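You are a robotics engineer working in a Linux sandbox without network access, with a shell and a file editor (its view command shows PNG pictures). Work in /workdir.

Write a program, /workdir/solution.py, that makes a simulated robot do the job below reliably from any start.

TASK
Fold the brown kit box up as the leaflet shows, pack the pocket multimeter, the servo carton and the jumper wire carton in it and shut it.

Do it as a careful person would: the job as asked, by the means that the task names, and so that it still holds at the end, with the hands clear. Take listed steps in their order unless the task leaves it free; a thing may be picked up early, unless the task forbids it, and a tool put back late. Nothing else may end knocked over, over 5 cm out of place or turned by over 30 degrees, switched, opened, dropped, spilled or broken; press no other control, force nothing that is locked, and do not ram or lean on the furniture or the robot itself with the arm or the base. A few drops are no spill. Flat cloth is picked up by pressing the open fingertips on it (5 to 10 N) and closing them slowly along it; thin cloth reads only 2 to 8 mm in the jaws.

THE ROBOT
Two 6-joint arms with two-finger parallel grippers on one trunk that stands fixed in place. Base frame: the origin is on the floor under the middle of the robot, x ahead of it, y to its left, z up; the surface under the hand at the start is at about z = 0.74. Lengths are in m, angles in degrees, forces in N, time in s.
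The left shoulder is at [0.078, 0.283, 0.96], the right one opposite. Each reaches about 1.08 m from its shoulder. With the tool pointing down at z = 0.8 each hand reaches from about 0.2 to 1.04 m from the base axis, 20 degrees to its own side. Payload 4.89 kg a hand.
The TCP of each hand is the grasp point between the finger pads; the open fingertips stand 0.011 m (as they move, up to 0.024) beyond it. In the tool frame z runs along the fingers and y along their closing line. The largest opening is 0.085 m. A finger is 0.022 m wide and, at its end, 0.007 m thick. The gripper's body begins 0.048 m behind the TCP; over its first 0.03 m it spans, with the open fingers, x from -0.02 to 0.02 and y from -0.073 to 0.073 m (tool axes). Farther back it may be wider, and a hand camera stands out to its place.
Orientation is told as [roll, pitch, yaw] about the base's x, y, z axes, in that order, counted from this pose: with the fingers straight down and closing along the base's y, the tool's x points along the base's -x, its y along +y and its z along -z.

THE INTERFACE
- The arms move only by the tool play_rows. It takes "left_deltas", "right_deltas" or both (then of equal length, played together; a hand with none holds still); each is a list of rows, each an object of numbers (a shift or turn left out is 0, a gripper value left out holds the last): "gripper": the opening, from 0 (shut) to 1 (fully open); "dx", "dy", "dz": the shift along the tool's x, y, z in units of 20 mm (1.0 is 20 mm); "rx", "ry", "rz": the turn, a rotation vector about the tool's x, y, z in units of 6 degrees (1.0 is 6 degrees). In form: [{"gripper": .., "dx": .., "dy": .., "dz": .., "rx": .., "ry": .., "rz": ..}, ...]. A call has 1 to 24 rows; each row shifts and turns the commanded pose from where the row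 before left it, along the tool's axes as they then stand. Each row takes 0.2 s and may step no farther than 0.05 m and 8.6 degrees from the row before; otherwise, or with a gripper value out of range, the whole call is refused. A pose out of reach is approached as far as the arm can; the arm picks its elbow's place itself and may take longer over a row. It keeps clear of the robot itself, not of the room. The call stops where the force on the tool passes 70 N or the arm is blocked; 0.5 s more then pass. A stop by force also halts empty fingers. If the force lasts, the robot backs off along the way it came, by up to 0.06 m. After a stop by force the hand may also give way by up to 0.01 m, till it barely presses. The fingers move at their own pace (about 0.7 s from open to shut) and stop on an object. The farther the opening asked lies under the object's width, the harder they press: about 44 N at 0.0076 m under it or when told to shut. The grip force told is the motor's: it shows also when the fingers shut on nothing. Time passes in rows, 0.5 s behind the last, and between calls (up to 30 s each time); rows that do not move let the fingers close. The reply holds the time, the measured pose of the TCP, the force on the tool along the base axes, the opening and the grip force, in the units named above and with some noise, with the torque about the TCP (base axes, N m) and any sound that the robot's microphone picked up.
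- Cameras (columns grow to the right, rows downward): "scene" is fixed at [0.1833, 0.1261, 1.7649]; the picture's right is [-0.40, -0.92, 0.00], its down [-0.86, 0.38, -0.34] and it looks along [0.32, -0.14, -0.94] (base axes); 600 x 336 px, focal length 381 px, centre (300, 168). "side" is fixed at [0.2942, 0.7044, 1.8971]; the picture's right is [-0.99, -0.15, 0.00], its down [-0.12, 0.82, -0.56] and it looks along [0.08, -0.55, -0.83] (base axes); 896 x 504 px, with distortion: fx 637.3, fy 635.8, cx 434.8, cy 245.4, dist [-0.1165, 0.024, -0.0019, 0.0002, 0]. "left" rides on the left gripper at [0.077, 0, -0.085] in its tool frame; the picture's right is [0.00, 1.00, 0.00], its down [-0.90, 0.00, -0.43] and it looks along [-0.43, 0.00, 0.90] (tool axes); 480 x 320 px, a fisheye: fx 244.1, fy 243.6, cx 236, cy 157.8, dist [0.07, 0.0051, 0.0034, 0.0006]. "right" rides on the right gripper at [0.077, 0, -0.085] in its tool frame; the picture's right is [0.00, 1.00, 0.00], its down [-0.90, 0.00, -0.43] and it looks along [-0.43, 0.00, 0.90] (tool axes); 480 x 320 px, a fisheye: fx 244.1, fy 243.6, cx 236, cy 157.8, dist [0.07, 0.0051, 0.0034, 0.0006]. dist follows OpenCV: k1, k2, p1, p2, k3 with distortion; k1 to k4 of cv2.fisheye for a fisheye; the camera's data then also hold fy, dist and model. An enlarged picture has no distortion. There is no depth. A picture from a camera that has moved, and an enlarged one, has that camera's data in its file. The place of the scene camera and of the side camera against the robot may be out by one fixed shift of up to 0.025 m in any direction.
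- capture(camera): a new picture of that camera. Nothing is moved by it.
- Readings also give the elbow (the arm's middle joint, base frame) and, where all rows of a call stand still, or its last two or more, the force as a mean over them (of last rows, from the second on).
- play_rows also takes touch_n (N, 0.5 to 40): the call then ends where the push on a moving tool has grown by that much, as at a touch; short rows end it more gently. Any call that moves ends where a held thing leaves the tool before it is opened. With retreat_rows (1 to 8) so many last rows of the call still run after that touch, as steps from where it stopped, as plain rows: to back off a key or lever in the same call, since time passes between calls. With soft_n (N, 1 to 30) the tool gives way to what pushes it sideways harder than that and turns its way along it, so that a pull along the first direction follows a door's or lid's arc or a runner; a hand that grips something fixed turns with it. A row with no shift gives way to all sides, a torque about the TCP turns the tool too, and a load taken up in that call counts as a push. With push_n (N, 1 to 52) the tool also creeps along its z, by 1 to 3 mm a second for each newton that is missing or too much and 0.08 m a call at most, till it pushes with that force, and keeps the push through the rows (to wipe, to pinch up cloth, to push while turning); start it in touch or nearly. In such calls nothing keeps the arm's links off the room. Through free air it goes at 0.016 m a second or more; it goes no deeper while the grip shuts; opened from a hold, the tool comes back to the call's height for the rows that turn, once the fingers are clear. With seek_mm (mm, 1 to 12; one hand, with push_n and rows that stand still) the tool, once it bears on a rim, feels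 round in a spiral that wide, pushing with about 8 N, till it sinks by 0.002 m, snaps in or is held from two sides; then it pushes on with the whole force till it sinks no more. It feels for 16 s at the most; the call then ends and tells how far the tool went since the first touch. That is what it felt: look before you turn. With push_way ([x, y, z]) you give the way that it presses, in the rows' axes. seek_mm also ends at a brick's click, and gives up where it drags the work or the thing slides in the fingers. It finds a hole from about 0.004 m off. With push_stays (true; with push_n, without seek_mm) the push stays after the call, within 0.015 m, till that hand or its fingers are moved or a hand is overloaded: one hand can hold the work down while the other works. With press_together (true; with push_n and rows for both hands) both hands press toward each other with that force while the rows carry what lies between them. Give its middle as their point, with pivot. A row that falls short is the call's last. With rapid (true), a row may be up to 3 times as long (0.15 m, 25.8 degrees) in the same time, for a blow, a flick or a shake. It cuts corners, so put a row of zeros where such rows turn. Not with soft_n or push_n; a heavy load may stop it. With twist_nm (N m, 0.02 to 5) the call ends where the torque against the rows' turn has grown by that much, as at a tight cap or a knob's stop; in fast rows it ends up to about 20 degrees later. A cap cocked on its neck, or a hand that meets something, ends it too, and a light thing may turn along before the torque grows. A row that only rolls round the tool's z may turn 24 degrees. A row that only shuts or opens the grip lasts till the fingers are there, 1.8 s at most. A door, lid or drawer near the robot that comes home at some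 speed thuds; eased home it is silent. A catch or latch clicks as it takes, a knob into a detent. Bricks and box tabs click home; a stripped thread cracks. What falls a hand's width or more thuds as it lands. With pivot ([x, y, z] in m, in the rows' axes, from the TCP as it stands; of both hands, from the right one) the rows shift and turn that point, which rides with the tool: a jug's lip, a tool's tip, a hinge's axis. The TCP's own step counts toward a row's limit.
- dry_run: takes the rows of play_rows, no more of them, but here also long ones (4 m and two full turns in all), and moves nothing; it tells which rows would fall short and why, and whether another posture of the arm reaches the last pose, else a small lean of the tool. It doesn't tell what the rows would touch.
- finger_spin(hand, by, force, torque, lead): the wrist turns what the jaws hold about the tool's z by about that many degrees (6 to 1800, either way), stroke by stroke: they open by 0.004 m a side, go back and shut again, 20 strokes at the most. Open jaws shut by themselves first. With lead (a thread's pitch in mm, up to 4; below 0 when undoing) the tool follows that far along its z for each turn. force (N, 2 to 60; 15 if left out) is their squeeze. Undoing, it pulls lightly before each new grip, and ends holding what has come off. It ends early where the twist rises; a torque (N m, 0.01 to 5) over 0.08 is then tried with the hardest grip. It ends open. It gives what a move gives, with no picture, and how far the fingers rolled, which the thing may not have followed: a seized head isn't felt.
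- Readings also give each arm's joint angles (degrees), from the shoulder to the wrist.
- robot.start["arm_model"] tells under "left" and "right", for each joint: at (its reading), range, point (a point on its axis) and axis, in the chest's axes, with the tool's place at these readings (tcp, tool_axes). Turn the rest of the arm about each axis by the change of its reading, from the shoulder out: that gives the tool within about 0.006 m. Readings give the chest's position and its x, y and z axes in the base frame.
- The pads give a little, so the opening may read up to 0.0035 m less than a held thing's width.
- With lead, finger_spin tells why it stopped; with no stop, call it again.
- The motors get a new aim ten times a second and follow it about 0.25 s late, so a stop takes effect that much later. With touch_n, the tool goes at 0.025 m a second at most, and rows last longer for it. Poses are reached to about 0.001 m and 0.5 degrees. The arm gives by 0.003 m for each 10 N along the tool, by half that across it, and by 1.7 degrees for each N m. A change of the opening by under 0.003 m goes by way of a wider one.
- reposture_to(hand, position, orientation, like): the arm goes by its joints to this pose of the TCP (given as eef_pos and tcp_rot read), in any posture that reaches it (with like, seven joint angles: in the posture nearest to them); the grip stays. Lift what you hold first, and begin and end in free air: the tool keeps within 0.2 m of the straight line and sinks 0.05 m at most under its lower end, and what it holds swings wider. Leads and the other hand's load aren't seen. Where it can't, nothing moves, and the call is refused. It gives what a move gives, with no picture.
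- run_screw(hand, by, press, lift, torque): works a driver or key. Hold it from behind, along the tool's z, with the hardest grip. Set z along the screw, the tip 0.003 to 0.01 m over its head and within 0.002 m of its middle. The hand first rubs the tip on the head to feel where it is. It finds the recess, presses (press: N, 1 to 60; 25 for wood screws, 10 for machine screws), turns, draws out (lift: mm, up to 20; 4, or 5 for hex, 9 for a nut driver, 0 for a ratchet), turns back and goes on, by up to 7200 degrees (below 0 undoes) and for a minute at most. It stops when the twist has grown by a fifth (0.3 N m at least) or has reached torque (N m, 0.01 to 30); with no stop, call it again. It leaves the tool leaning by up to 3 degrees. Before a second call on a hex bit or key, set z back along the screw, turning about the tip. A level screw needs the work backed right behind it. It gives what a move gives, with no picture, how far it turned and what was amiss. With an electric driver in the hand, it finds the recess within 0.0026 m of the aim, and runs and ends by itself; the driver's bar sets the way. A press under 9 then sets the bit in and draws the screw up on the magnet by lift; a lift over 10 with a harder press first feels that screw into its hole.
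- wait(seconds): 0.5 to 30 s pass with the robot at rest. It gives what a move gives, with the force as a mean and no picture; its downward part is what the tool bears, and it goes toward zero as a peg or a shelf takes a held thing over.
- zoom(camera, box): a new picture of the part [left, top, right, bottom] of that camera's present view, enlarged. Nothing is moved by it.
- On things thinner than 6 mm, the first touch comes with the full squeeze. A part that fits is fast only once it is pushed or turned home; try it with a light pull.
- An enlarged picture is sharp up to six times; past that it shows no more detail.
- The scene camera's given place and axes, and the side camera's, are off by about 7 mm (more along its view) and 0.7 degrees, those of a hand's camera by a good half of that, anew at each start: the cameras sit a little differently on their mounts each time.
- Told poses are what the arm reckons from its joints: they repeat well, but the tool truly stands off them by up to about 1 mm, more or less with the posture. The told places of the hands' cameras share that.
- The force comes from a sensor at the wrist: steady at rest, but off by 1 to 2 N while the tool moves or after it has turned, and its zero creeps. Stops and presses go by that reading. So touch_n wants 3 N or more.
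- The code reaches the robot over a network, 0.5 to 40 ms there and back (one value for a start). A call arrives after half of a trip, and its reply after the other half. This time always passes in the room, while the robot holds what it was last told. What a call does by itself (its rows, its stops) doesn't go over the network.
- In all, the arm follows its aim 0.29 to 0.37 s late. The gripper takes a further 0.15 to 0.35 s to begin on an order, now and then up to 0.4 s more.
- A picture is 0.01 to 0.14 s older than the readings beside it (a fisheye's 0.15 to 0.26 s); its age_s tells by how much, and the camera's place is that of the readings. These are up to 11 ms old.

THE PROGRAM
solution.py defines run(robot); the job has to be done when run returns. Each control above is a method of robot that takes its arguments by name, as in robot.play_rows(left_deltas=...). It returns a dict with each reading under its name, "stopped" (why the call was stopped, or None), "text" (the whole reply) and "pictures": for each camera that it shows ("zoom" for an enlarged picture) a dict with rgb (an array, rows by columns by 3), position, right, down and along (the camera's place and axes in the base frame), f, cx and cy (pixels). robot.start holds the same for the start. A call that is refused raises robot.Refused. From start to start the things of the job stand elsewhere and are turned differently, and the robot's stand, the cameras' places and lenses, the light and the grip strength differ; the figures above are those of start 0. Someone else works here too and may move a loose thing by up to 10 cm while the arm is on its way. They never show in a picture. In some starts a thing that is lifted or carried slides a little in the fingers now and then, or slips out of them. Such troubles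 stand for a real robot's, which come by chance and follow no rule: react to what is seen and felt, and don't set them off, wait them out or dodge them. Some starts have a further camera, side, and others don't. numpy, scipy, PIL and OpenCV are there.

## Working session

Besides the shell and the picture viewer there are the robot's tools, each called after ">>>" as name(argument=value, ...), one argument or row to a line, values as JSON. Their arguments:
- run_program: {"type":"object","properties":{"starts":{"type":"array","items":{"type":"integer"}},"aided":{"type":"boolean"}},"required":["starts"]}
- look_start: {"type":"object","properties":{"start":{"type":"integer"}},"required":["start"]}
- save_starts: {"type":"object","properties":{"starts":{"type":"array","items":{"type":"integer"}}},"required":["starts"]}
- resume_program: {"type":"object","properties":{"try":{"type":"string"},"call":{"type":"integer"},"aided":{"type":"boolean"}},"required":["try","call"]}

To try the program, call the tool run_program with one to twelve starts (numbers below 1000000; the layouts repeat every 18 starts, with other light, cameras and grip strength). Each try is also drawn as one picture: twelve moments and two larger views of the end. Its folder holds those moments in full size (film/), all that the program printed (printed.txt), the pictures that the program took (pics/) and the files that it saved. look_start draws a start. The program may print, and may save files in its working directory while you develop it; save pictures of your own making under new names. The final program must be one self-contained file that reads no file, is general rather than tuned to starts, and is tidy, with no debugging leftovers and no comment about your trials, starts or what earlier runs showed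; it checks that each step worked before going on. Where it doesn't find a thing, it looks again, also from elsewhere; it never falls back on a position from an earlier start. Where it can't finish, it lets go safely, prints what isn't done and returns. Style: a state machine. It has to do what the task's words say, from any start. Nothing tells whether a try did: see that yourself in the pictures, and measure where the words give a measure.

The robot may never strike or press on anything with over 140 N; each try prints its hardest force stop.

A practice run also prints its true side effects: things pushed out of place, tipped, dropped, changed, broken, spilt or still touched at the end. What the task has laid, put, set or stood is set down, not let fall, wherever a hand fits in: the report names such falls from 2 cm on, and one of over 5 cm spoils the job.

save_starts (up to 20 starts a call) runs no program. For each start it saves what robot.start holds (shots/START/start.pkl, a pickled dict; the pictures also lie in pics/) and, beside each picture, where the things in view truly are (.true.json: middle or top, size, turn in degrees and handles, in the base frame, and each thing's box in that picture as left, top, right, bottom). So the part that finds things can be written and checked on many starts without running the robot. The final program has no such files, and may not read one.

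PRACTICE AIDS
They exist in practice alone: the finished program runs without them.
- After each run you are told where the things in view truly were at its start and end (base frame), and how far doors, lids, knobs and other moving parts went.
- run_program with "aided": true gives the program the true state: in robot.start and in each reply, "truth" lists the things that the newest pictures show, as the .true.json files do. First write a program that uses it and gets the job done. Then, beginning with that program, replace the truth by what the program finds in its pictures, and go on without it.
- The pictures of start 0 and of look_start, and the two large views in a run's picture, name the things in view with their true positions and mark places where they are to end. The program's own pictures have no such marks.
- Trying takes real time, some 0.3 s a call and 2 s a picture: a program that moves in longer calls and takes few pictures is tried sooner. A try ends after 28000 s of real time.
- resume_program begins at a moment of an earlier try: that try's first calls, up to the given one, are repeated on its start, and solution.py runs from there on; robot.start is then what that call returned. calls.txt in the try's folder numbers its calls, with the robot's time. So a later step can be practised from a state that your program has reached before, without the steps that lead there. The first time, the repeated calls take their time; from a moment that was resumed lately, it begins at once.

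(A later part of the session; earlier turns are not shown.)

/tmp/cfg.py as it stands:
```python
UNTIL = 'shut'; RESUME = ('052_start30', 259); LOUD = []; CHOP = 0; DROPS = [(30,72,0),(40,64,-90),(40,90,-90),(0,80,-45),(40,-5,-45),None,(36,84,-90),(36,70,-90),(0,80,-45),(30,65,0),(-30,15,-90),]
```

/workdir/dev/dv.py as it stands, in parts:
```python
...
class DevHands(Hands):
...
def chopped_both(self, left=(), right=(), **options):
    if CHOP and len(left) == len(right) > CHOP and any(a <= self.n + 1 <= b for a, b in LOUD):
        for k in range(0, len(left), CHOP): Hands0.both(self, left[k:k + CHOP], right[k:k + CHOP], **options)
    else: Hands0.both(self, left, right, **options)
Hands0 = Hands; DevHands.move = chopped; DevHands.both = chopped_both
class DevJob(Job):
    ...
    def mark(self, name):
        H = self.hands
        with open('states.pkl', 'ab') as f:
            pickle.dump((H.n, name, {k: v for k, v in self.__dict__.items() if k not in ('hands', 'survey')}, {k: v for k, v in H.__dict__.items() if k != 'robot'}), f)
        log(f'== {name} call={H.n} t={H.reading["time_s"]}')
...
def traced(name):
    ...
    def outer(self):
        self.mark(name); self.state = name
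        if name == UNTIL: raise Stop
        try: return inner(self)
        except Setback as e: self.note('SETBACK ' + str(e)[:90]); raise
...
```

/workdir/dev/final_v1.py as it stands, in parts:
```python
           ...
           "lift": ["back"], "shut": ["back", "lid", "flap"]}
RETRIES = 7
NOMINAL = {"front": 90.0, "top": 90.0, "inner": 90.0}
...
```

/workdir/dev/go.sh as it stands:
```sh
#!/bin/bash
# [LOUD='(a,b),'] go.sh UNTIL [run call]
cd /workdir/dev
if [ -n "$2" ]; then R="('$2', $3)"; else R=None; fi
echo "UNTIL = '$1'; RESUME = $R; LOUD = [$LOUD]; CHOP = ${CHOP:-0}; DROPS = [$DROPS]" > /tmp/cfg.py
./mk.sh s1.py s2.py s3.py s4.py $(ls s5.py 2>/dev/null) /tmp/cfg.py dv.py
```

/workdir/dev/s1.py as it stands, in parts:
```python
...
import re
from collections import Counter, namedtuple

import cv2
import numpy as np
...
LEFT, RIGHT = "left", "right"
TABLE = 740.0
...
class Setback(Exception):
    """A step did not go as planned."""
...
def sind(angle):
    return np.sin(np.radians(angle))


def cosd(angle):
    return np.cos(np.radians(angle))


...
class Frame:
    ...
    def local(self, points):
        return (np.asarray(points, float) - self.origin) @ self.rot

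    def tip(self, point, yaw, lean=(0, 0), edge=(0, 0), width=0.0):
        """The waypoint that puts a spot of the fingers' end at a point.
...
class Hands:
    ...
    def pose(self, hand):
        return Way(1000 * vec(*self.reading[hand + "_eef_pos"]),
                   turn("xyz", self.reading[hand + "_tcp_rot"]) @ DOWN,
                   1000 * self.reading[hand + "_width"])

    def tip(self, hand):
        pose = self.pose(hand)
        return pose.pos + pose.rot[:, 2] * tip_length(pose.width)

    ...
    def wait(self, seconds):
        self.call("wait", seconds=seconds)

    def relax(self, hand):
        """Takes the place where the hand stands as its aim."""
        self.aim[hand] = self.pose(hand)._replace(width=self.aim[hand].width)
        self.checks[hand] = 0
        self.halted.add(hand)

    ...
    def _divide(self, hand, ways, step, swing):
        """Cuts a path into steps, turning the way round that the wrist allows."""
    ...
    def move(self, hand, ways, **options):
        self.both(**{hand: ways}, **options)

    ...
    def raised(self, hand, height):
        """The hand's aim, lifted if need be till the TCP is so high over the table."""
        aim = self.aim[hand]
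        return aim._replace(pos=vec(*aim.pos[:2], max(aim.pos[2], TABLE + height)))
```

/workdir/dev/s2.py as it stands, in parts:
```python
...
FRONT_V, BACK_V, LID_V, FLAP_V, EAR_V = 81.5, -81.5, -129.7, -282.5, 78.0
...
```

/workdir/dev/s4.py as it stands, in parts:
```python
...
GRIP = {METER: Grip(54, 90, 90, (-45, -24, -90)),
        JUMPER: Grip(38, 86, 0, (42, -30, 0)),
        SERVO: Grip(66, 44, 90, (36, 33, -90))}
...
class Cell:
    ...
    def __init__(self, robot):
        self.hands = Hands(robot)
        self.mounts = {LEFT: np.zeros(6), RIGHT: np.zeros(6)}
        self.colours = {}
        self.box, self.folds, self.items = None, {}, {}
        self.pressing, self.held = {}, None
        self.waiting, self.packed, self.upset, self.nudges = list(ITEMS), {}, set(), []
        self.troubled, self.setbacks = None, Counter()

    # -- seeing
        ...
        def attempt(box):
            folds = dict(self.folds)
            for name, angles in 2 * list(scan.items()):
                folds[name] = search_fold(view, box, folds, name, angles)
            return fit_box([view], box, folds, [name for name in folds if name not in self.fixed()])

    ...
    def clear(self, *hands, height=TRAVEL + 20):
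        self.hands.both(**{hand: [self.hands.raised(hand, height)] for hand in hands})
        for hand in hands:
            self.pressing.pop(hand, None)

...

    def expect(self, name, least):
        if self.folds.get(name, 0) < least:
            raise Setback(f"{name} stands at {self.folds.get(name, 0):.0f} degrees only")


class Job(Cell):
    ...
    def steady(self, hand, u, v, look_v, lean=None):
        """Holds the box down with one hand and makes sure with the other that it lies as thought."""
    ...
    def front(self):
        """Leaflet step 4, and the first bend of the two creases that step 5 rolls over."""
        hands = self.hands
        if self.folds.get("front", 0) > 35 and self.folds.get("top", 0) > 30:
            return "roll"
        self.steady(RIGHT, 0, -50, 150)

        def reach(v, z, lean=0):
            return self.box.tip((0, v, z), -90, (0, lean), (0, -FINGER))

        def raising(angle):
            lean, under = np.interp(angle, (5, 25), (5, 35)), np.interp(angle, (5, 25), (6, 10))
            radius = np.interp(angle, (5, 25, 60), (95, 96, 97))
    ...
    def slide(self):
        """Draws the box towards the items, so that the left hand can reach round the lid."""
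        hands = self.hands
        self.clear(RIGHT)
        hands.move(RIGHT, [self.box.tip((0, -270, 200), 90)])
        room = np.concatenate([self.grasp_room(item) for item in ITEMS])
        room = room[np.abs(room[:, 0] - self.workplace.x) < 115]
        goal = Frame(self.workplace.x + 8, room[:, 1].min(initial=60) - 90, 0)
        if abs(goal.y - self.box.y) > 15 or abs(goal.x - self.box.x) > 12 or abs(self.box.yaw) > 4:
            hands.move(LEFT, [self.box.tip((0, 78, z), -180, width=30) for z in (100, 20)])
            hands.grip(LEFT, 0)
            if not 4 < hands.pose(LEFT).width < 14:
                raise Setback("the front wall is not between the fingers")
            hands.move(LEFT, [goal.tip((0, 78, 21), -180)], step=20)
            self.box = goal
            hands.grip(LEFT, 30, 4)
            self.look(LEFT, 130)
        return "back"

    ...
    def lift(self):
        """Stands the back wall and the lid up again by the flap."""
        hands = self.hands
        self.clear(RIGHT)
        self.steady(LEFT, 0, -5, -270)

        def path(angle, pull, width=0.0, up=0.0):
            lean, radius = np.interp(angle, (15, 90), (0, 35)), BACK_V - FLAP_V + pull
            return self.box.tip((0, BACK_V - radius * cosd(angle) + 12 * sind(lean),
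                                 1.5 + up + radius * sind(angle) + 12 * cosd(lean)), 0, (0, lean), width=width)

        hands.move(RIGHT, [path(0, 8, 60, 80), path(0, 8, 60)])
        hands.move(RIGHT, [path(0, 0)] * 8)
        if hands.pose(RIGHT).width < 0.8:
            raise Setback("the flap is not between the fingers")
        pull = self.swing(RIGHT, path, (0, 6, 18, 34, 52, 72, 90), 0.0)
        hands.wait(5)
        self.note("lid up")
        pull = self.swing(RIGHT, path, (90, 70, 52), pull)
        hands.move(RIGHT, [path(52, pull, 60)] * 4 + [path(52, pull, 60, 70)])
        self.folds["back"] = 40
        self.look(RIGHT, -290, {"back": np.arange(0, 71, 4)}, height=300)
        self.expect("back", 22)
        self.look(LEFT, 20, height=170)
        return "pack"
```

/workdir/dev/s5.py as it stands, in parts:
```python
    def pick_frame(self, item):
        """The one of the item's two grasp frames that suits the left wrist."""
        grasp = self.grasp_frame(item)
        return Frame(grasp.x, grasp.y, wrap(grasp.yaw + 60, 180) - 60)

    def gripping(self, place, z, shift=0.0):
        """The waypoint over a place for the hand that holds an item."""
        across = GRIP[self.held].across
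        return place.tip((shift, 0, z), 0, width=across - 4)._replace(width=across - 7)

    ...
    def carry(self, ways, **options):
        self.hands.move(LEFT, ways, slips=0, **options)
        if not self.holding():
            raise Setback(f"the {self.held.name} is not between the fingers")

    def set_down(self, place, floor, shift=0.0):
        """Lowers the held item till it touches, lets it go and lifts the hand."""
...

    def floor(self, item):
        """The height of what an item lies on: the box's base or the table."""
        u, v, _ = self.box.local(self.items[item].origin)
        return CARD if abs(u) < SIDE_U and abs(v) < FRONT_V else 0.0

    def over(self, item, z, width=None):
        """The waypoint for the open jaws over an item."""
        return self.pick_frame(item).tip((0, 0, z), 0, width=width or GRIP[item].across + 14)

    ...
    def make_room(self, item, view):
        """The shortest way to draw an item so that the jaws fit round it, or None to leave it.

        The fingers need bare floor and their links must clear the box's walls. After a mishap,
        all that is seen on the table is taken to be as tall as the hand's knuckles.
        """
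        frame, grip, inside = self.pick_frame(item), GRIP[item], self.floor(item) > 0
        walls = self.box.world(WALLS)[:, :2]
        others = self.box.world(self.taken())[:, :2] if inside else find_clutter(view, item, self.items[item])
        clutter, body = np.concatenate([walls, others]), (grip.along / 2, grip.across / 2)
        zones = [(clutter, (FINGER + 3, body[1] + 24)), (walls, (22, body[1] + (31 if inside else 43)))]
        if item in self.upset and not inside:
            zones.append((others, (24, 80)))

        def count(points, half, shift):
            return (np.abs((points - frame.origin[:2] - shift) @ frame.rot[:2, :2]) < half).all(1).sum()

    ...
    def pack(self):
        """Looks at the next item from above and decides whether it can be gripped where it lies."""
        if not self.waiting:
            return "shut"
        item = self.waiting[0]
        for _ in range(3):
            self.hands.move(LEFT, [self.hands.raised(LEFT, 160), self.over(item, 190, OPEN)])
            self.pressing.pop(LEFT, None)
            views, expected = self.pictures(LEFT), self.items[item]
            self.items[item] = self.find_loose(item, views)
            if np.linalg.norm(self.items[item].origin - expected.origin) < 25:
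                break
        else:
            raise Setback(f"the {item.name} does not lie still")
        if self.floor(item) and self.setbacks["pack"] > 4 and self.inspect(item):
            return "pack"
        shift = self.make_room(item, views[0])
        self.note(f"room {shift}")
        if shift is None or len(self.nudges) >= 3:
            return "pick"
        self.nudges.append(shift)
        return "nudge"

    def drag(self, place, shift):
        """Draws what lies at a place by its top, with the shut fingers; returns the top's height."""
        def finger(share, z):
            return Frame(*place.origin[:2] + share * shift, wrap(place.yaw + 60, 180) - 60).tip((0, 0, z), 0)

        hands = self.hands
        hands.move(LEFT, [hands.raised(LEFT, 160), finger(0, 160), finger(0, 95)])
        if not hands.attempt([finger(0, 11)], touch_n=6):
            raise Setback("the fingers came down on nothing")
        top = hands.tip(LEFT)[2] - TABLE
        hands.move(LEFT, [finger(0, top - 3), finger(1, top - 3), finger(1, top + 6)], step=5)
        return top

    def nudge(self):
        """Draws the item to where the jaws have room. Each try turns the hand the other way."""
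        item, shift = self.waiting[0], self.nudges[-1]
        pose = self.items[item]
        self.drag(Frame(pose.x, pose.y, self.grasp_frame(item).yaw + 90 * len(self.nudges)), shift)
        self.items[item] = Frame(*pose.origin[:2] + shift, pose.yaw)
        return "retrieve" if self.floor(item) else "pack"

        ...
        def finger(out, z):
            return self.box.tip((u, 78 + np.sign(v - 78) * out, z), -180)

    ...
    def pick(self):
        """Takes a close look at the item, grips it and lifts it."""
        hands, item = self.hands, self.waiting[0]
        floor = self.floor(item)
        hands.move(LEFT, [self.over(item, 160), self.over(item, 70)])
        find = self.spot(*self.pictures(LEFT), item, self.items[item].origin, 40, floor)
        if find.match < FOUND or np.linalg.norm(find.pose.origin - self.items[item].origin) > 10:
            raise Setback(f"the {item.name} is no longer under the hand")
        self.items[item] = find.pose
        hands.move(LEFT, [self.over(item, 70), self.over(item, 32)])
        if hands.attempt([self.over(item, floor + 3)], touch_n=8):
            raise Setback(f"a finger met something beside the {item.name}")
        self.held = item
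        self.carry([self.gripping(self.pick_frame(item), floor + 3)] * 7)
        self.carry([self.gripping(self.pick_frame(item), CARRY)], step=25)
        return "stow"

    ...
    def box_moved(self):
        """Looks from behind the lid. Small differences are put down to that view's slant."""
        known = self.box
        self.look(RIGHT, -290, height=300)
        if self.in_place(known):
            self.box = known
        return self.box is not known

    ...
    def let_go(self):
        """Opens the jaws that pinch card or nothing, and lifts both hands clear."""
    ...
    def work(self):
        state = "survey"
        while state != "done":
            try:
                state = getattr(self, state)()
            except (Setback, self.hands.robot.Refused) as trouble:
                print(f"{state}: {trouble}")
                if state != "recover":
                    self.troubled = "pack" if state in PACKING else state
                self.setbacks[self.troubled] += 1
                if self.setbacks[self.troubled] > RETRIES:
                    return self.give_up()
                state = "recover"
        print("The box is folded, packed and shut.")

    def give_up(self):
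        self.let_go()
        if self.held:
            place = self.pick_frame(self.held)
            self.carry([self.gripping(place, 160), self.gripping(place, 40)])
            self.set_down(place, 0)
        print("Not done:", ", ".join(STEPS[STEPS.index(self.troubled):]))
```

View /tmp/m.png

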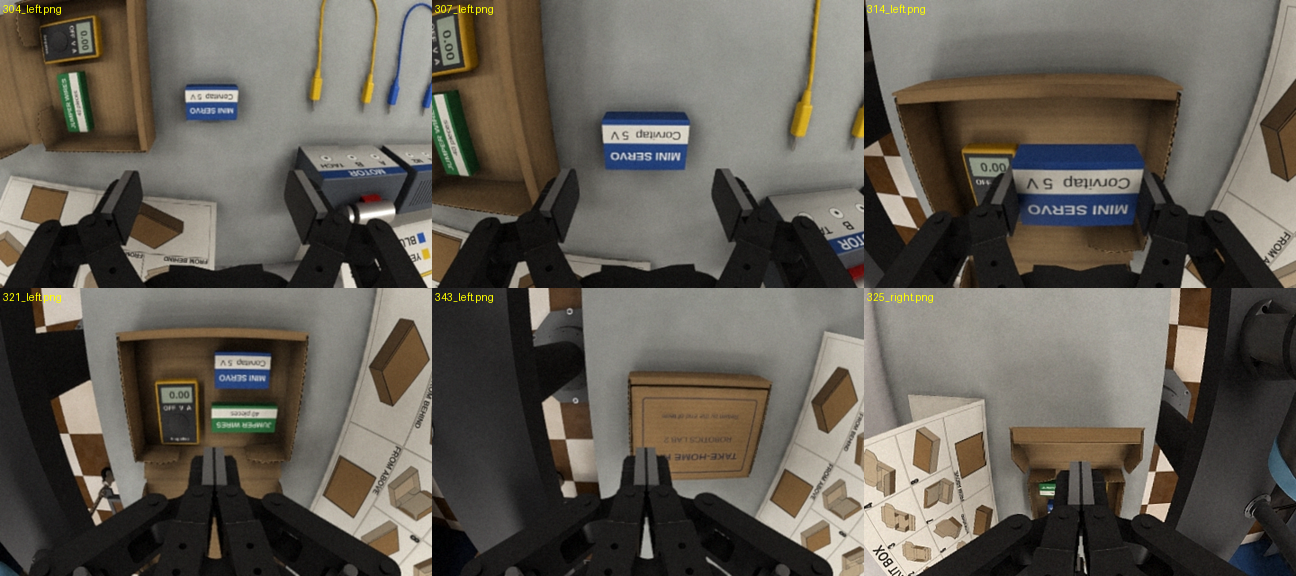

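```bash
cd /workdir; cat dev/lg.sh dev/lg2.sh; grep -n "" runs/057_start30/log.txt | sed -n '1,400p' | awk '/call=59[0-9]|call=60[0-9]/{p=1} p' | cut -c1-220 | head -70
```

```text
#!/bin/bash
# short log of the newest (or given) run
d=${1:-$(ls -d /workdir/runs/* | tail -1)}; [ -d "$d" ] || d=$(ls -d /workdir/runs/$1* | tail -1)
grep -v "changed by as much" $d/log.txt | awk '!(/find_item/ && match($0,/ m(-?[0-9.]+)/,a) && a[1]<0.5)' | sed -E 's/ e\[[^]]*\]//g; s/ r\[[^]]*\] w[0-9.]+//; s/  +/ /g' | cut -c1-${W:-150}
#!/bin/bash
# very short log: best find per picture only
/workdir/dev/lg.sh $1 | grep -v "^==" | grep -v "dropped on purpose" | grep -v "room None" | sed -E 's/ l\[[^]]*\] w[0-9.]+//; s/find_item //' | awk '{ if (match($0,/^(\[[0-9]+\]) (pocket|jumper|servo).* m(-?[0-9.]+)/,a)) { k=a[1] a[2]; if (k!=key) { if (key) print best; key=k; bm=-9 } if (a[3]>bm) { bm=a[3]; best=$0 } } else { if (key) print best; key=""; if (!/ box .* m(0\.[89]|1)/) print } } END { if (key) print best }'
371:== recover call=591 t=1220.8
372:== retrieve call=593 t=1222.9
373:[596] l box 428,-257,-3.0 m0.96 err [ 0.7 -0.8] -0.0 
374:[596] find_item servo  [42.6 68.3] 178 m0.49 err [8.6 9.7] z14 -0.1 TILT 90
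375:[596] find_item servo _ [-44.3 -22.1] -89 m0.04 err [-79.8  79.2] z14 87.1 TILT 90
376:[596] find_item servo  [42.1 67.8] 179 m0.54 err [8.2 9.1] z14 -0.7 TILT 90
377:[596] find_item servo _ [-44.  -28.6] -89 m0.18 err [-86.   79.3] z14 86.9 TILT 90
378:[596] sweep 35 59 l[ 49.6  78.1 220. ] e[0. 0. 0.] w0.0 r[   1.  -141.5  299.8] e[0. 0. 0.] w0.0 
379:[602] l box 429,-257,-3.0 m0.94 err [ 0.2 -0.8] -0.0 
380:[602] find_item servo  [42.3 68.3] 178 m0.51 err [8.9 9.6] z14 -0.4 TILT 90
381:[602] find_item servo _ [-44.5 -30. ] -90 m0.11 err [-88.4  78.3] z14 87.5 TILT 90
382:[602] find_item servo  [41.9 67.8] 178 m0.56 err [8.5 9.1] z14 0.1 TILT 90
383:[602] find_item servo _ [-44.4 -28.9] -89 m0.18 err [-86.9  78.7] z14 87.2 TILT 90
384:[602] topple 34 59 l[ 49.9  77.9 221.9] e[0. 0. 0.] w0.0 r[   0.6 -141.4  299.8] e[-0.   0.1  0. ] w0.0 
385:   NOTE 604 ["stopped in row 2 (left hand): the force on the tool changed by as much as was asked; the commanded pose now lies on the row's line, as far along as the tool got"]
386:[610] l box 429,-257,-2.9 m0.95 err [ 0.9 -1.2] -0.1 
387:[610] find_item servo  [33.5 24.4] -2 m0.65 err [-1.  1.] z2 -0.0
388:[610] find_item servo _ [-44.3 -21.8] -89 m0.03 err [-46.3  77.5] z2 87.2
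389:[610] find_item servo  [33.3 24.6] -2 m0.80 err [-0.7  0.9] z2 0.1
390:[610] find_item servo _ [33.6 23.9] 178 m0.27 err [ 1.  -1.5] z2 -0.4
391:== pack call=610 t=1274.2
392:[613] find_item servo  [33.3 24.5] -2 m0.62 err [-0.8  1. ] z2 -0.0
393:[613] find_item servo _ [-45.2 -20.6] 93 m-0.13 err [ 42.5 -79.9] z2 85.3
394:[613] find_item servo  [33.3 25. ] -2 m0.76 err [-0.7  0.4] z2 0.1
395:[613] find_item servo _ [34.1 24.4] 179 m0.24 err [ 1.5 -1.1] z2 -0.9
396:[613] room None l[ 33.4  24.6 190. ] e[0. 0. 0.] w85.3 r[   0.2 -141.9  299.9] e[0.  0.  0.1] w0.0 
397:== pick call=613 t=1280.9
398:[616] find_item servo  [33.2 25.8] -2 m0.63 err [-0.6 -0.4] z2 0.2
399:[616] find_item servo _ [33.4 35.6] -3 m-0.04 err [ -0.3 -10.1] z2 0.6
400:   NOTE 618 ["stopped in row 1 (left hand): the force on the tool changed by as much as was asked; the commanded pose now lies on the row's line, as far along as the tool got"]
```

```bash
cd /workdir; sed -n '400,404p;425,432p' runs/057_start30/log.txt | cut -c1-250; ls runs/057_start30/pics | grep left.png | tail -22 | tr '\n' ' '; grep -n "^61[5-9]\|^ *61[5-9]" runs/057_start30/calls.txt | cut -c1-250
```

```text
   NOTE 618 ["stopped in row 1 (left hand): the force on the tool changed by as much as was asked; the commanded pose now lies on the row's line, as far along as the tool got"]
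[618] SETBACK a finger met something beside the servo carton l[33.8 26.1 13.2] e[0. 0. 0.] w80.4 r[   0.2 -141.9  299.8] e[0. 0. 0.] w0.0 
== recover call=618 t=1290.0
== retrieve call=620 t=1293.0
[623] l box 429,-257,-3.0 m0.96 err [ 0.8 -1.2] 0.0 
[636] find_item servo  [32.7 24.7] -2 m0.80 err [-0.6  1.2] z2 0.4
[636] find_item servo _ [33.2 24.5] -2 m0.25 err [-1.1  1.4] z2 0.1
== pack call=636 t=1319.7
[639] find_item servo  [32.5 25.1] -2 m0.64 err [-0.5  0.8] z2 0.1
[639] find_item servo _ [-46.7 -20.5] 93 m-0.13 err [ 42.3 -81.1] z2 85.1
[639] find_item servo  [32.6 25.8] -2 m0.77 err [-0.5  0.1] z2 0.2
[639] find_item servo _ [33.4 25. ] 179 m0.26 err [ 1.3 -0.9] z2 -0.6
[639] room [ 0. 15.] l[ 32.4  24.3 190.4] e[0. 0. 0.] w84.8 r[   0.2 -141.6  299.9] e[0. 0. 0.] w0.0 
651_left.png 656_left.png 663_left.png 671_left.png 674_left.png 677_left.png 684_left.png 687_left.png 690_left.png 698_left.png 701_left.png 707_left.png 710_left.png 713_left.png 720_left.png 723_left.png 726_left.png 734_left.png 740_left.png 746_left.png 749_left.png 752_left.png 615:615 1286.8 s wait
616:616 1286.8 s capture
617:617 1288.2 s play_rows
618:618 1290.0 s play_rows
619:619 1291.2 s play_rows
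```

```bash
cd /workdir; for d in runs/0[3-5]*; do [ -f $d/log.txt ] || continue; if grep -q "DROP" $d/log.txt; then continue; fi; grep -H -E "SETBACK.*(not between|left the tool)" $d/log.txt | cut -c1-230; done
```

```text
runs/052_start30/log.txt:[280] SETBACK a move was stopped: stopped in row 9 (left hand): the held thing left the tool; the comman l[-13.9  92.3  75.1] e[0. 0. 0.] w59.6 r[  -1.2 -288.7  300.4] e[0. 0. 0.] w0.0 
```

```bash
cd /workdir; grep -l -E "left the tool|not between" runs/0[2-5]*/printed.txt runs/0[2-5]*/log.txt 2>/dev/null | while read f; do d=$(dirname $f); grep -q "DROP" $d/log.txt 2>/dev/null && continue; grep -H -E "^(pick|stow|pack):.*(left the tool|not between)" $f | cut -c1-200; done; sed -n '/== stow call=279/,+22p' runs/052_start30/log.txt | cut -c1-200
```

```text
runs/052_start30/printed.txt:stow: a move was stopped: stopped in row 9 (left hand): the held thing left the tool; the commanded pose is now the measured one
== stow call=279 t=560.5
   NOTE 280 ['stopped in row 9 (left hand): the held thing left the tool; the commanded pose is now the measured one']
[280] SETBACK a move was stopped: stopped in row 9 (left hand): the held thing left the tool; the comman l[-13.9  92.3  75.1] e[0. 0. 0.] w59.6 r[  -1.2 -288.7  300.4] e[0. 0. 0.] w0.0 
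== recover call=280 t=562.7
[285] l box 425,-110,-0.4 m0.89 err [-0.1 -1.3] 0.4 
[285] find_item servo  [-45.7 -31.1] 91 m0.11 err [175.6   9.8] z-0 -14.5
== pack call=285 t=568.1
[288] find_item servo  [-58.5 144.1] 77 m0.86 err [ 0.2 -0.3] z-0 -0.4
[291] find_item servo  [-58.2 144.3] 77 m0.90 err [-0.1  0. ] z-0 -0.3
   NOTE 293 ["stopped in row 1 (left hand): the force on the tool changed by as much as was asked; the commanded pose now lies on the row's line, as far along as the tool got"]
[293] SETBACK a finger met something beside the servo carton l[-57.8 143.8   8.6] e[0. 0. 0.] w85.3 r[  -0.9 -288.8  300. ] e[0. 0. 0.] w0.0 
== recover call=293 t=579.7
== pack call=295 t=582.8
[298] find_item servo  [-58.3 144.4] 77 m0.84 err [-0.2 -0.1] z-0 -0.2
[301] find_item servo  [-58.7 144.8] 77 m0.89 err [-0.4 -0.5] z-0 -0.4
   NOTE 303 ["stopped in row 1 (left hand): the force on the tool changed by as much as was asked; the commanded pose now lies on the row's line, as far along as the tool got"]
[303] SETBACK a finger met something beside the servo carton l[-58.2 144.8   7.5] e[0. 0. 0.] w85.3 r[  -0.9 -288.8  300. ] e[0. 0. 0.] w0.0 
== recover call=303 t=591.6
== pack call=305 t=594.7
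[308] find_item servo  [-58.4 144.2] 77 m0.84 err [ 0.  -0.1] z-0 -0.5
[311] find_item servo  [-58.4 144.4] 77 m0.90 err [-0.1 -0.2] z-0 -0.4
   NOTE 313 ["stopped in row 1 (left hand): the force on the tool changed by as much as was asked; the commanded pose now lies on the row's line, as far along as the tool got"]
[313] SETBACK a finger met something beside the servo carton l[-58.5 144.7   7.9] e[0. 0. 0.] w85.3 r[  -0.9 -288.7  300. ] e[0. 0. 0.] w0.0 
```

```bash
cd /workdir; cat > solution.py <<'EOF'
def run(robot):
    robot.wait(seconds=2)
EOF
```

```text
(no output)
```

>>> resume_program(
  try="052_start30",
  call=282,
)

```text
start 30: the program ran to its end; ended at 569 s after 1 calls; force stops 0; side effects: home servo is still touched; picture: runs/059_start30/film.png
truly, at the start (base frame, m): brown kit box middle [0.407, -0.177, 0.741], turned 156.0 degrees; pocket multimeter middle [0.524, 0.15, 0.748], turned -77.0 degrees; brown kit box inside top [0.406, -0.178, 0.743], turned 156.0 degrees; servo carton middle [0.34, 0.07, 0.75], turned 100.0 degrees; jumper wire carton middle [0.542, 0.041, 0.748], turned 3.0 degrees; box leaflet middle [0.717, -0.174, 0.873], turned -92.0 degrees; brown kit box left back ear middle [0.478, -0.324, 0.741], turned to 0.0 degrees (shut 90.0, open 0.0); brown kit box left lid wing middle [0.427, -0.415, 0.741], turned to 0.0 degrees (shut 90.0, open 0.0); brown kit box left side middle [0.521, -0.228, 0.741], turned to 0.0 degrees (shut 90.0, open 0.0); yellow patch plug middle [0.45, 0.228, 0.746], turned -90.0 degrees; brown kit box left front ear middle [0.565, -0.13, 0.741], turned to -0.0 degrees (shut 90.0, open 0.0); brown kit box back wall middle [0.364, -0.273, 0.741], turned to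 -0.0 degrees (shut 90.0, open 0.0); brown kit box lid middle [0.323, -0.365, 0.741], turned to -0.0 degrees (shut 90.0, open 0.0); yellow patch plug middle [0.45, 0.318, 0.746], turned -90.0 degrees; brown kit box inner wall middle [0.472, -0.03, 0.741], turned to -0.0 degrees (shut 90.0, open 0.0); brown kit box wall top middle [0.461, -0.055, 0.741], turned to -0.0 degrees (shut 90.0, open 0.0)
truly, at the end (base frame, m): brown kit box middle [0.425, -0.111, 0.741], turned 180.0 degrees; pocket multimeter middle [0.381, -0.133, 0.751], turned 180.0 degrees; brown kit box inside top [0.425, -0.113, 0.743], turned 180.0 degrees; servo carton middle [0.462, -0.077, 0.889], turned 0.0 degrees; jumper wire carton middle [0.467, -0.141, 0.751], turned 0.0 degrees; brown kit box wall top middle [0.425, -0.032, 0.79], turned to 88.5 degrees (shut 90.0, open 0.0); brown kit box inner wall middle [0.425, -0.036, 0.766], turned to 90.6 degrees (shut 90.0, open 0.0); brown kit box front wall middle [0.425, -0.029, 0.766], turned to 89.4 degrees (shut 90.0, open 0.0); brown kit box left side middle [0.526, -0.111, 0.766], turned to 90.1 degrees (shut 90.0, open 0.0); brown kit box left back ear middle [0.499, -0.191, 0.765], turned to 86.2 degrees (shut 90.0, open 0.0); brown kit box lid flap middle [0.424, -0.35, 0.885], turned to 52.9 degrees (shut 90.0, open 0.0); brown kit box right side middle [0.323, -0.11, 0.766], turned to 90.1 degrees (shut 90.0, open 0.0); brown kit box back wall middle [0.424, -0.212, 0.756], turned to 38.1 degrees (shut 90.0, open 0.0); brown kit box right back ear middle [0.35, -0.189, 0.765], turned to 88.5 degrees (shut 90.0, open 0.0); brown kit box left lid wing middle [0.519, -0.282, 0.835], turned to 94.7 degrees (shut 90.0, open 0.0); brown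 kit box lid middle [0.424, -0.291, 0.818], turned to -0.0 degrees (shut 90.0, open 0.0)
truly, parts that move: brown kit box left back ear turns from 90 (shut) to 0 (open) degrees: 0 at the start, 0 to 86.2 on the way, 86.2 at the end; brown kit box left lid wing turns from 90 (shut) to 0 (open) degrees: 0 at the start, 0 to 94.7 on the way, 94.7 at the end; brown kit box left side turns from 90 (shut) to 0 (open) degrees: 0 at the start, 0 to 90.1 on the way, 90.1 at the end; brown kit box left front ear turns from 90 (shut) to 0 (open) degrees: -0 at the start, -0 to -0 on the way, -0 at the end; brown kit box back wall turns from 90 (shut) to 0 (open) degrees: -0 at the start, -0 to 38.1 on the way, 38.1 at the end; brown kit box lid turns from 90 (shut) to 0 (open) degrees: -0 at the start, -0 to -0 on the way, -0 at the end; brown kit box inner wall turns from 90 (shut) to 0 (open) degrees: -0 at the start, -0 to 90.6 on the way, 90.6 at the end; brown kit box wall top turns from 90 (shut) to 0 (open) degrees: -0 at the start, -0 to 88.5 on the way, 88.5 at the end
```

```bash
cd /workdir; cp dev/final_v1.py solution.py
```

```text
(no output)
```

```bash
cd /workdir; sed 's/^RETRIES = 7/RETRIES = 0/' dev/final_v1.py > solution.py
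```

```text
(no output)
```

>>> run_program(
  starts=[30],
  aided=true,
)

```text
start 30: the program ran to its end; ended at 627 s after 308 calls; force stops 0; side effects: none; picture: runs/060_start30/film.png
truly, at the start (base frame, m): brown kit box middle [0.407, -0.177, 0.741], turned 156.0 degrees; pocket multimeter middle [0.524, 0.15, 0.748], turned -77.0 degrees; brown kit box inside top [0.406, -0.178, 0.743], turned 156.0 degrees; servo carton middle [0.34, 0.07, 0.75], turned 100.0 degrees; jumper wire carton middle [0.542, 0.041, 0.748], turned 3.0 degrees; box leaflet middle [0.717, -0.174, 0.873], turned -92.0 degrees; brown kit box left back ear middle [0.478, -0.324, 0.741], turned to 0.0 degrees (shut 90.0, open 0.0); brown kit box left lid wing middle [0.427, -0.415, 0.741], turned to 0.0 degrees (shut 90.0, open 0.0); brown kit box left side middle [0.521, -0.228, 0.741], turned to 0.0 degrees (shut 90.0, open 0.0); yellow patch plug middle [0.45, 0.228, 0.746], turned -90.0 degrees; brown kit box left front ear middle [0.565, -0.13, 0.741], turned to -0.0 degrees (shut 90.0, open 0.0); brown kit box back wall middle [0.364, -0.273, 0.741], turned to -0.0 degrees (shut 90.0, open 0.0); brown kit box lid middle [0.323, -0.365, 0.741], turned to -0.0 degrees (shut 90.0, open 0.0); yellow patch plug middle [0.45, 0.318, 0.746], turned -90.0 degrees; brown kit box inner wall middle [0.472, -0.03, 0.741], turned to -0.0 degrees (shut 90.0, open 0.0); brown kit box wall top middle [0.461, -0.055, 0.741], turned to -0.0 degrees (shut 90.0, open 0.0)
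truly, at the end (base frame, m): brown kit box middle [0.429, -0.108, 0.741], turned 180.0 degrees; pocket multimeter middle [0.385, -0.13, 0.751], turned 180.0 degrees; brown kit box inside top [0.429, -0.109, 0.743], turned 180.0 degrees; servo carton middle [0.469, -0.075, 0.753], turned 0.0 degrees; jumper wire carton middle [0.471, -0.137, 0.751], turned 0.0 degrees; brown kit box wall top middle [0.43, -0.029, 0.79], turned to 89.3 degrees (shut 90.0, open 0.0); brown kit box right front ear middle [0.357, -0.029, 0.766], turned to 89.6 degrees (shut 90.0, open 0.0); brown kit box lid middle [0.429, -0.115, 0.789], turned to 92.7 degrees (shut 90.0, open 0.0); brown kit box right lid wing middle [0.334, -0.111, 0.771], turned to 94.3 degrees (shut 90.0, open 0.0); brown kit box lid flap middle [0.43, -0.037, 0.77], turned to 86.0 degrees (shut 90.0, open 0.0); brown kit box right side middle [0.328, -0.107, 0.766], turned to 89.2 degrees (shut 90.0, open 0.0); brown kit box inner wall middle [0.43, -0.033, 0.766], turned to 90.7 degrees (shut 90.0, open 0.0); brown kit box front wall middle [0.43, -0.026, 0.766], turned to 89.4 degrees (shut 90.0, open 0.0); brown kit box right back ear middle [0.354, -0.186, 0.766], turned to 89.4 degrees (shut 90.0, open 0.0); brown kit box left front ear middle [0.502, -0.029, 0.765], turned to 89.6 degrees (shut 90.0, open 0.0); brown kit box back wall middle [0.429, -0.19, 0.766], turned to 87.4 degrees (shut 90.0, open 0.0)
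truly, parts that move: brown kit box left back ear turns from 90 (shut) to 0 (open) degrees: 0 at the start, -49.8 to 168.8 on the way, 89.4 at the end; brown kit box left lid wing turns from 90 (shut) to 0 (open) degrees: 0 at the start, 0 to 160.1 on the way, 94.6 at the end; brown kit box left side turns from 90 (shut) to 0 (open) degrees: 0 at the start, 0 to 152.1 on the way, 90.1 at the end; brown kit box left front ear turns from 90 (shut) to 0 (open) degrees: -0 at the start, -49.9 to 166.5 on the way, 89.6 at the end; brown kit box back wall turns from 90 (shut) to 0 (open) degrees: -0 at the start, -1.1 to 90.5 on the way, 87.4 at the end; brown kit box lid turns from 90 (shut) to 0 (open) degrees: -0 at the start, -2.2 to 92.8 on the way, 92.7 at the end; brown kit box inner wall turns from 90 (shut) to 0 (open) degrees: -0 at the start, -0 to 107.4 on the way, 90.7 at the end; brown kit box wall top turns from 90 (shut) to 0 (open) degrees: -0 at the start, -0.1 to 98.5 on the way, 89.3 at the end
The box is folded, packed and shut.
```

```bash
cd /workdir; cp dev/final_v1.py solution.py
```

```text
(no output)
```

```bash
cd /workdir/dev; cp s4.py s4.v1; cp s5.py s5.v1; python3 - <<'EOF'
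import re
s4 = open('s4.py').read(); s5 = open('s5.py').read()
def sub(t, a, b):
    assert t.count(a) == 1, (t.count(a), a)
    return t.replace(a, b)

# flap grip as a shared skill
s4 = sub(s4, '''    def expect(self, name, least):''', '''    def at_flap(self, angle, pull=0.0, width=0.0, up=0.0):
        """The waypoint for the jaws round the folded flap, with the back wall at an angle."""
        lean, radius = np.interp(angle, (15, 90), (0, 35)), BACK_V - FLAP_V + pull
        v, z = BACK_V - radius * cosd(angle), 1.5 + up + radius * sind(angle)
        return self.box.tip((0, v + 12 * sind(lean), z + 12 * cosd(lean)), 0, (0, lean), width=width)

    def pinch_flap(self, angle):
        self.hands.move(RIGHT, [self.at_flap(angle, 8, 60, 80), self.at_flap(angle, 8, 60)])
        self.hands.move(RIGHT, [self.at_flap(angle)] * 8)
        if self.hands.pose(RIGHT).width < 0.8:
            raise Setback("the flap is not between the fingers")

    def release_flap(self, angle, pull=0.0):
        self.hands.move(RIGHT, [self.at_flap(angle, pull, 60)] * 4 + [self.at_flap(angle, pull, 60, 70)])

    def expect(self, name, least):''')
a = s4.index('        hands = self.hands\n        self.clear(RIGHT)\n        self.steady(LEFT, 0, -5, -270)')
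b = s4.index('        self.folds["back"] = 40')
s4 = s4[:a] + '''        self.clear(RIGHT)
        self.steady(LEFT, 0, -5, -270)
        self.pinch_flap(0)
        pull = self.swing(RIGHT, self.at_flap, (0, 6, 18, 34, 52, 72, 90), 0.0)
        self.hands.wait(5)
        self.release_flap(52, self.swing(RIGHT, self.at_flap, (90, 70, 52), pull))
''' + s4[b:]

s5 = sub(s5, '''    def floor(self, item):
        """The height of what an item lies on: the box's base or the table."""
        u, v, _ = self.box.local(self.items[item].origin)''', '''    def floor(self, place):
        """The height of what lies under a place: the box's base or the table."""
        u, v, _ = self.box.local(place.origin)''')
s5 = sub(s5, 'self.pick_frame(item), GRIP[item], self.floor(item) > 0', 'self.pick_frame(item), GRIP[item], self.floor(self.items[item]) > 0')
s5 = sub(s5, 'if self.floor(item) and self.setbacks', 'if self.floor(self.items[item]) and self.setbacks')
s5 = sub(s5, 'return "retrieve" if self.floor(item) else', 'return "retrieve" if self.floor(pose) else')
s5 = sub(s5, 'floor = self.floor(item)\n', 'floor = self.floor(self.items[item])\n')
s5 = sub(s5, '''with the shut fingers; returns the top's height."""
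''', '''with the shut fingers; returns the top's height.

        Inside the box, the right hand keeps the box from sliding along.
        """
''')
s5 = sub(s5, '''        hands = self.hands
        hands.move(LEFT, [hands.raised(LEFT, 160), finger(0, 160), finger(0, 95)])
''', '''        hands, inside = self.hands, self.floor(place) > 0
        if inside:
            self.box_moved()
            self.pinch_flap(self.folds["back"])
        hands.move(LEFT, [hands.raised(LEFT, 160), finger(0, 160), finger(0, 95)])
''')
s5 = sub(s5, '''finger(1, top + 6)], step=5)
''', '''finger(1, top + 6)], step=5)
        if inside:
            self.release_flap(self.folds["back"])
''')
s5 = sub(s5, '''        if hands.attempt([self.over(item, floor + 3)], touch_n=8):
            raise Setback(f"a finger met something beside the {item.name}")
        self.held = item
        self.carry([self.gripping(self.pick_frame(item), floor + 3)] * 7)
''', '''        z = floor + 3
        if hands.attempt([self.over(item, z)], touch_n=8):
            z = hands.tip(LEFT)[2] - TABLE + 1
        if z > floor + item.size[2] - 8:
            raise Setback(f"a finger met something beside the {item.name}")
        self.held = item
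        self.carry([self.gripping(self.pick_frame(item), z)] * 7)
''')
a = s5.index('    def give_up(self):')
s5 = s5[:a] + '''    def give_up(self):
        """Puts back what the hand still holds, clears the hands and tells what is left to do."""
        with suppress(*self.troubles):
            self.let_go()
            if self.held:
                place = self.pick_frame(self.held)
                self.carry([self.gripping(place, 160), self.gripping(place, 60)])
                self.set_down(place, self.floor(place))
        left = [f"packing the {item.name}" for item in self.waiting] + ["shutting the box"]
        if self.troubled not in ("pack", "shut"):
            left.insert(0, f"folding the box, from the step '{self.troubled}' on")
        print("Not done: " + "; ".join(left) + ".")
'''
s5 = sub(s5, 'except (Setback, self.hands.robot.Refused) as trouble:', 'except self.troubles as trouble:')
s4 = sub(s4, '''        self.troubled, self.setbacks = None, Counter()
''', '''        self.troubles, self.troubled, self.setbacks = (Setback, robot.Refused), None, Counter()
''')
open('s4.py', 'w').write(s4); open('s5.py', 'w').write(s5)
s1 = open('s1.py').read()
s1 = sub(s1, 'from collections import Counter, namedtuple\n', 'from collections import Counter, namedtuple\nfrom contextlib import suppress\n')
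open('s1.py', 'w').write(s1)

dv = open('dv.py').read()
dv = sub(dv, "if k not in ('hands', 'survey')}", "if k not in ('hands', 'survey', 'troubles')}")
dv = sub(dv, "Hands0 = Hands; DevHands.move = chopped; DevHands.both = chopped_both", '''def faulty(self, left=(), right=(), **options):
    JOB.moves += 1
    todo = FAULTS.get(JOB.state)
    if todo and JOB.moves == int(todo[0]):
        share = todo.pop(0) % 1
        if share:
            step, swing = options.get('step', 45.0), options.get('swing', 8.4)
            part = [(lambda s: s[:max(1, int(len(s) * share))])(self._divide(h, w, step, swing)) if len(w) else () for h, w in ((LEFT, left), (RIGHT, right))]
            chopped_both(self, *part, **options)
        for h in (LEFT, RIGHT): self.relax(h) if self.tip(h)[2] > 800 else None
        raise Setback('FAULT')
    chopped_both(self, left, right, **options)
Hands0 = Hands; DevHands.move = chopped; DevHands.both = faulty''')
dv = sub(dv, "self.mark(name); self.state = name", "self.mark(name); self.state = name; self.moves = 0")
open('dv.py', 'w').write(dv)
g = open('go.sh').read()
g = sub(g, 'DROPS = [$DROPS]"', 'DROPS = [$DROPS]; FAULTS = dict($FAULTS)"')
open('go.sh', 'w').write(g)
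EOF
DROPS='(28,40,0),None,(30,45,-90)' ./go.sh done 052_start30 259; grep -n "^== " ../runs/052_start30/log.txt | head -24 | tr '\n' ' '
```

```text
1:== survey call=0 t=0.0 2:== square call=13 t=13.4 5:== sides call=27 t=48.2 9:== ears call=52 t=121.0 17:== front call=91 t=195.2 19:== roll call=102 t=224.8 22:== lock call=113 t=249.0 25:== slide call=122 t=266.5 27:== back call=131 t=284.2 31:== wings call=162 t=344.0 36:== flap call=196 t=426.3 38:== lift call=205 t=444.4 43:== pack call=229 t=485.5 46:== stow call=239 t=500.2 52:== pack call=249 t=515.7 55:== stow call=259 t=530.2 61:== pack call=269 t=545.8 64:== stow call=279 t=560.5 67:== recover call=280 t=562.7 70:== pack call=285 t=568.1 75:== recover call=293 t=579.7 76:== pack call=295 t=582.8 81:== recover call=303 t=591.6 82:== pack call=305 t=594.7 
```

>>> resume_program(
  try="052_start30",
  call=259,
  aided=true,
)

```text
start 30: the program ran to its end; ended at 950 s after 210 calls; force stops 0; side effects: home servo was dropped, not set down; servo carton was let fall 7 cm into its place; picture: runs/061_start30/film.png
truly, at the start (base frame, m): brown kit box middle [0.407, -0.177, 0.741], turned 156.0 degrees; pocket multimeter middle [0.524, 0.15, 0.748], turned -77.0 degrees; brown kit box inside top [0.406, -0.178, 0.743], turned 156.0 degrees; servo carton middle [0.34, 0.07, 0.75], turned 100.0 degrees; jumper wire carton middle [0.542, 0.041, 0.748], turned 3.0 degrees; box leaflet middle [0.717, -0.174, 0.873], turned -92.0 degrees; brown kit box left back ear middle [0.478, -0.324, 0.741], turned to 0.0 degrees (shut 90.0, open 0.0); brown kit box left lid wing middle [0.427, -0.415, 0.741], turned to 0.0 degrees (shut 90.0, open 0.0); brown kit box left side middle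 [0.521, -0.228, 0.741], turned to 0.0 degrees (shut 90.0, open 0.0); yellow patch plug middle [0.45, 0.228, 0.746], turned -90.0 degrees; brown kit box left front ear middle [0.565, -0.13, 0.741], turned to -0.0 degrees (shut 90.0, open 0.0); brown kit box back wall middle [0.364, -0.273, 0.741], turned to -0.0 degrees (shut 90.0, open 0.0); brown kit box lid middle [0.323, -0.365, 0.741], turned to -0.0 degrees (shut 90.0, open 0.0); yellow patch plug middle [0.45, 0.318, 0.746], turned -90.0 degrees; brown kit box inner wall middle [0.472, -0.03, 0.741], turned to -0.0 degrees (shut 90.0, open 0.0); brown kit box wall top middle [0.461, -0.055, 0.741], turned to -0.0 degrees (shut 90.0, open 0.0)
truly, at the end (base frame, m): brown kit box middle [0.425, -0.11, 0.741], turned 180.0 degrees; pocket multimeter middle [0.381, -0.131, 0.751], turned 180.0 degrees; brown kit box inside top [0.425, -0.111, 0.743], turned 180.0 degrees; servo carton middle [0.456, -0.095, 0.753], turned -2.0 degrees; jumper wire carton middle [0.465, -0.14, 0.751], turned -1.0 degrees; brown kit box wall top middle [0.426, -0.031, 0.79], turned to 90.0 degrees (shut 90.0, open 0.0); brown kit box lid middle [0.425, -0.117, 0.789], turned to 92.8 degrees (shut 90.0, open 0.0); brown kit box right lid wing middle [0.329, -0.113, 0.771], turned to 93.2 degrees (shut 90.0, open 0.0); brown kit box lid flap middle [0.425, -0.039, 0.769], turned to 85.4 degrees (shut 90.0, open 0.0); brown kit box right side middle [0.324, -0.109, 0.766], turned to 90.0 degrees (shut 90.0, open 0.0); brown kit box inner wall middle [0.426, -0.034, 0.766], turned to 90.5 degrees (shut 90.0, open 0.0); brown kit box front wall middle [0.426, -0.028, 0.766], turned to 89.5 degrees (shut 90.0, open 0.0); brown kit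 box right back ear middle [0.35, -0.188, 0.765], turned to 89.4 degrees (shut 90.0, open 0.0); brown kit box back wall middle [0.424, -0.192, 0.766], turned to 87.4 degrees (shut 90.0, open 0.0); brown kit box left lid wing middle [0.521, -0.114, 0.771], turned to 94.0 degrees (shut 90.0, open 0.0); brown kit box left side middle [0.526, -0.11, 0.766], turned to 90.1 degrees (shut 90.0, open 0.0)
truly, parts that move: brown kit box left back ear turns from 90 (shut) to 0 (open) degrees: 0 at the start, 0 to 90.1 on the way, 89.4 at the end; brown kit box left lid wing turns from 90 (shut) to 0 (open) degrees: 0 at the start, 0 to 94.7 on the way, 94 at the end; brown kit box left side turns from 90 (shut) to 0 (open) degrees: 0 at the start, 0 to 90.1 on the way, 90.1 at the end; brown kit box left front ear turns from 90 (shut) to 0 (open) degrees: -0 at the start, -0 to -0 on the way, -0 at the end; brown kit box back wall turns from 90 (shut) to 0 (open) degrees: -0 at the start, -0 to 90.5 on the way, 87.4 at the end; brown kit box lid turns from 90 (shut) to 0 (open) degrees: -0 at the start, -0 to 92.8 on the way, 92.8 at the end; brown kit box inner wall turns from 90 (shut) to 0 (open) degrees: -0 at the start, -0 to 90.6 on the way, 90.5 at the end; brown kit box wall top turns from 90 (shut) to 0 (open) degrees: -0 at the start, -0 to 90 on the way, 90 at the end
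stow: dropped on purpose
stow: dropped on purpose
pack: the servo carton was not found
pack: the servo carton was not found
pack: the servo carton was not found
pack: the servo carton was not found
The box is folded, packed and shut.
```

```bash
cd /workdir; dev/lg2.sh | head -70
```

```text
DROP jumper (28, 40, 0) -> [26.7 39.7 11. ] yaw -2.0 tilt 0
[271] jumper [28.6 40.7] -2 m0.80 err [-0.5 -0.3] z2 0.1
[274] jumper [29. 41.] -2 m0.76 err [-0.8 -0.5] z2 0.5
[274] room [ -0. -25.] 
[286] jumper [27.6 17.3] -1 m0.87 err [-0.1 -0.2] z2 0.7
[289] jumper [28.6 17.6] -1 m0.85 err [-1.1 -0.5] z2 0.7
[292] jumper [29.9 17.7] -1 m0.83 err [-2.4 -0.6] z2 0.7
[299] find_held jumper [ 40.4 -29.9] -0 m0.72 err [-1.3 0.2] z74 -0.0
[306] pocket [-44.4 -23.2] 180 m0.80 err [-0. 0.7] z2 0.6
[306] jumper [ 41.1 -31.3] -1 m0.85 err [-1.4 -0.7] z2 0.5
[309] servo [-87.6 178.4] 101 m0.84 err [ 0.3 -0.1] z-0 -0.1
[312] servo [-87.9 178.4] 101 m0.90 err [ 0.3 -0.5] z-0 -0.1
DROP servo (30, 45, -90) -> [29.9 44.9 13. ] yaw -2.0 tilt 0
[327] servo [31.9 45.5] -1 m0.80 err [-0.9 0.4] z2 -0.2
[330] servo [31.9 45. ] -2 m0.59 err [-0.9 0.9] z2 0.8
[345] SETBACK the servo carton was not found 
[350] servo [31.9 45.7] -1 m0.81 err [-1. 0.3] z2 -0.3
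[353] servo [31.8 45.3] -2 m0.61 err [-0.9 0.7] z2 0.8
[368] SETBACK the servo carton was not found 
[373] servo [31.9 45.4] -2 m0.80 err [-1. 0.6] z2 0.5
[376] servo [31.8 45.1] -2 m0.61 err [-0.9 0.9] z2 0.7
[391] SETBACK the servo carton was not found 
[396] servo [32. 45.5] -1 m0.81 err [-0.9 0.8] z2 -0.3
[399] servo [32.2 45.2] -2 m0.60 err [-1.2 1.1] z2 0.8
[414] SETBACK the servo carton was not found 
[419] servo [32.2 45.5] -1 m0.81 err [-1. 0.7] z2 -0.1
[419] sweep 29 58 
[425] servo [32. 45.4] -1 m0.79 err [-0.6 0.7] z2 -0.2
[425] topple 29 58 
[437] servo [32.3 13.9] -2 m0.60 err [-0.8 0.8] z2 0.5
[440] servo [31.8 13.7] -2 m0.63 err [-0.3 1. ] z2 0.7
[443] servo [31.9 14.6] -2 m0.61 err [-0.5 0.1] z2 0.8
[446] servo [31.7 12.7] -4 m0.65 err [-0.4 2. ] z2 2.5
[449] pocket [-44.3 -22.1] 180 m0.80 err [-0.1 0.7] z2 1.1
[449] jumper [ 41.2 -31.1] -0 m0.75 err [-1.4 0.3] z2 -0.1
[449] servo [31.9 13.8] -2 m0.61 err [-1.5 0.3] z2 0.1
[456] lid 70 back=90 lid=67 earFb=90
[458] flap in flap=109 back=85 lid=73
[459] tucked flap=105 lid=83
[463] pressed flap=86 lid=93
```

```bash
cd /workdir; cp dev/final_v1.py solution.py; ls runs/061_start30/pics | grep left.png | tr '\n' ' '; grep -n "\[330\]\|\[327\]\|\[440\]" runs/061_start30/log.txt | cut -c1-160
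```

```text
311_left.png 316_left.png 319_left.png 332_left.png 335_left.png 338_left.png 346_left.png 353_left.png 356_left.png 359_left.png 370_left.png 375_left.png 378_left.png 381_left.png 385_left.png 388_left.png 391_left.png 394_left.png 399_left.png 403_left.png 406_left.png 409_left.png 412_left.png 415_left.png 418_left.png 424_left.png 427_left.png 430_left.png 433_left.png 436_left.png 439_left.png 442_left.png 448_left.png 451_left.png 454_left.png 457_left.png 460_left.png 463_left.png 467_left.png 472_left.png 478_left.png 491_left.png 494_left.png 497_left.png 500_left.png 503_left.png 524_left.png 54:[327] l box 424,-110,-0.8 m0.98 err [ 0.6 -0.5] 0.8 
55:[327] find_item servo  [32.3 45.4] -1 m0.67 err [-1.3  0.5] z2 -0.2
56:[327] find_item servo _ [32.6 45.8] 179 m0.13 err [ 1.6 -0.1] z2 -0.3
57:[327] find_item servo  [31.9 45.5] -1 m0.80 err [-0.9  0.4] z2 -0.2
58:[327] find_item servo _ [31.9 45.5] 179 m0.30 err [ 0.9 -0.4] z2 0.2
60:[330] find_item servo  [32.  44.3] -2 m0.46 err [-1.1  1.6] z2 0.6
61:[330] find_item servo _ [32.2 41.7] 178 m0.11 err [ 1.3 -4.2] z2 0.5
62:[330] find_item servo  [31.9 45. ] -2 m0.59 err [-0.9  0.9] z2 0.8
63:[330] find_item servo _ [31.9 42.5] -3 m0.24 err [-1.1  3.4] z2 1.5
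206:[440] find_item servo  [31.8 13.7] -2 m0.63 err [-0.3  1. ] z2 0.7
207:[440] find_item servo _ [-45. -30.] -88 m-0.05 err [-41.8  78. ] z2 86.6
208:[440] find_item servo  [31.9 14.7] -2 m0.63 err [-0.4  0. ] z2 1.1
209:[440] find_item servo _ [-44.8 -28.1] -89 m0.06 err [-40.9  77.3] z2 87.3
```

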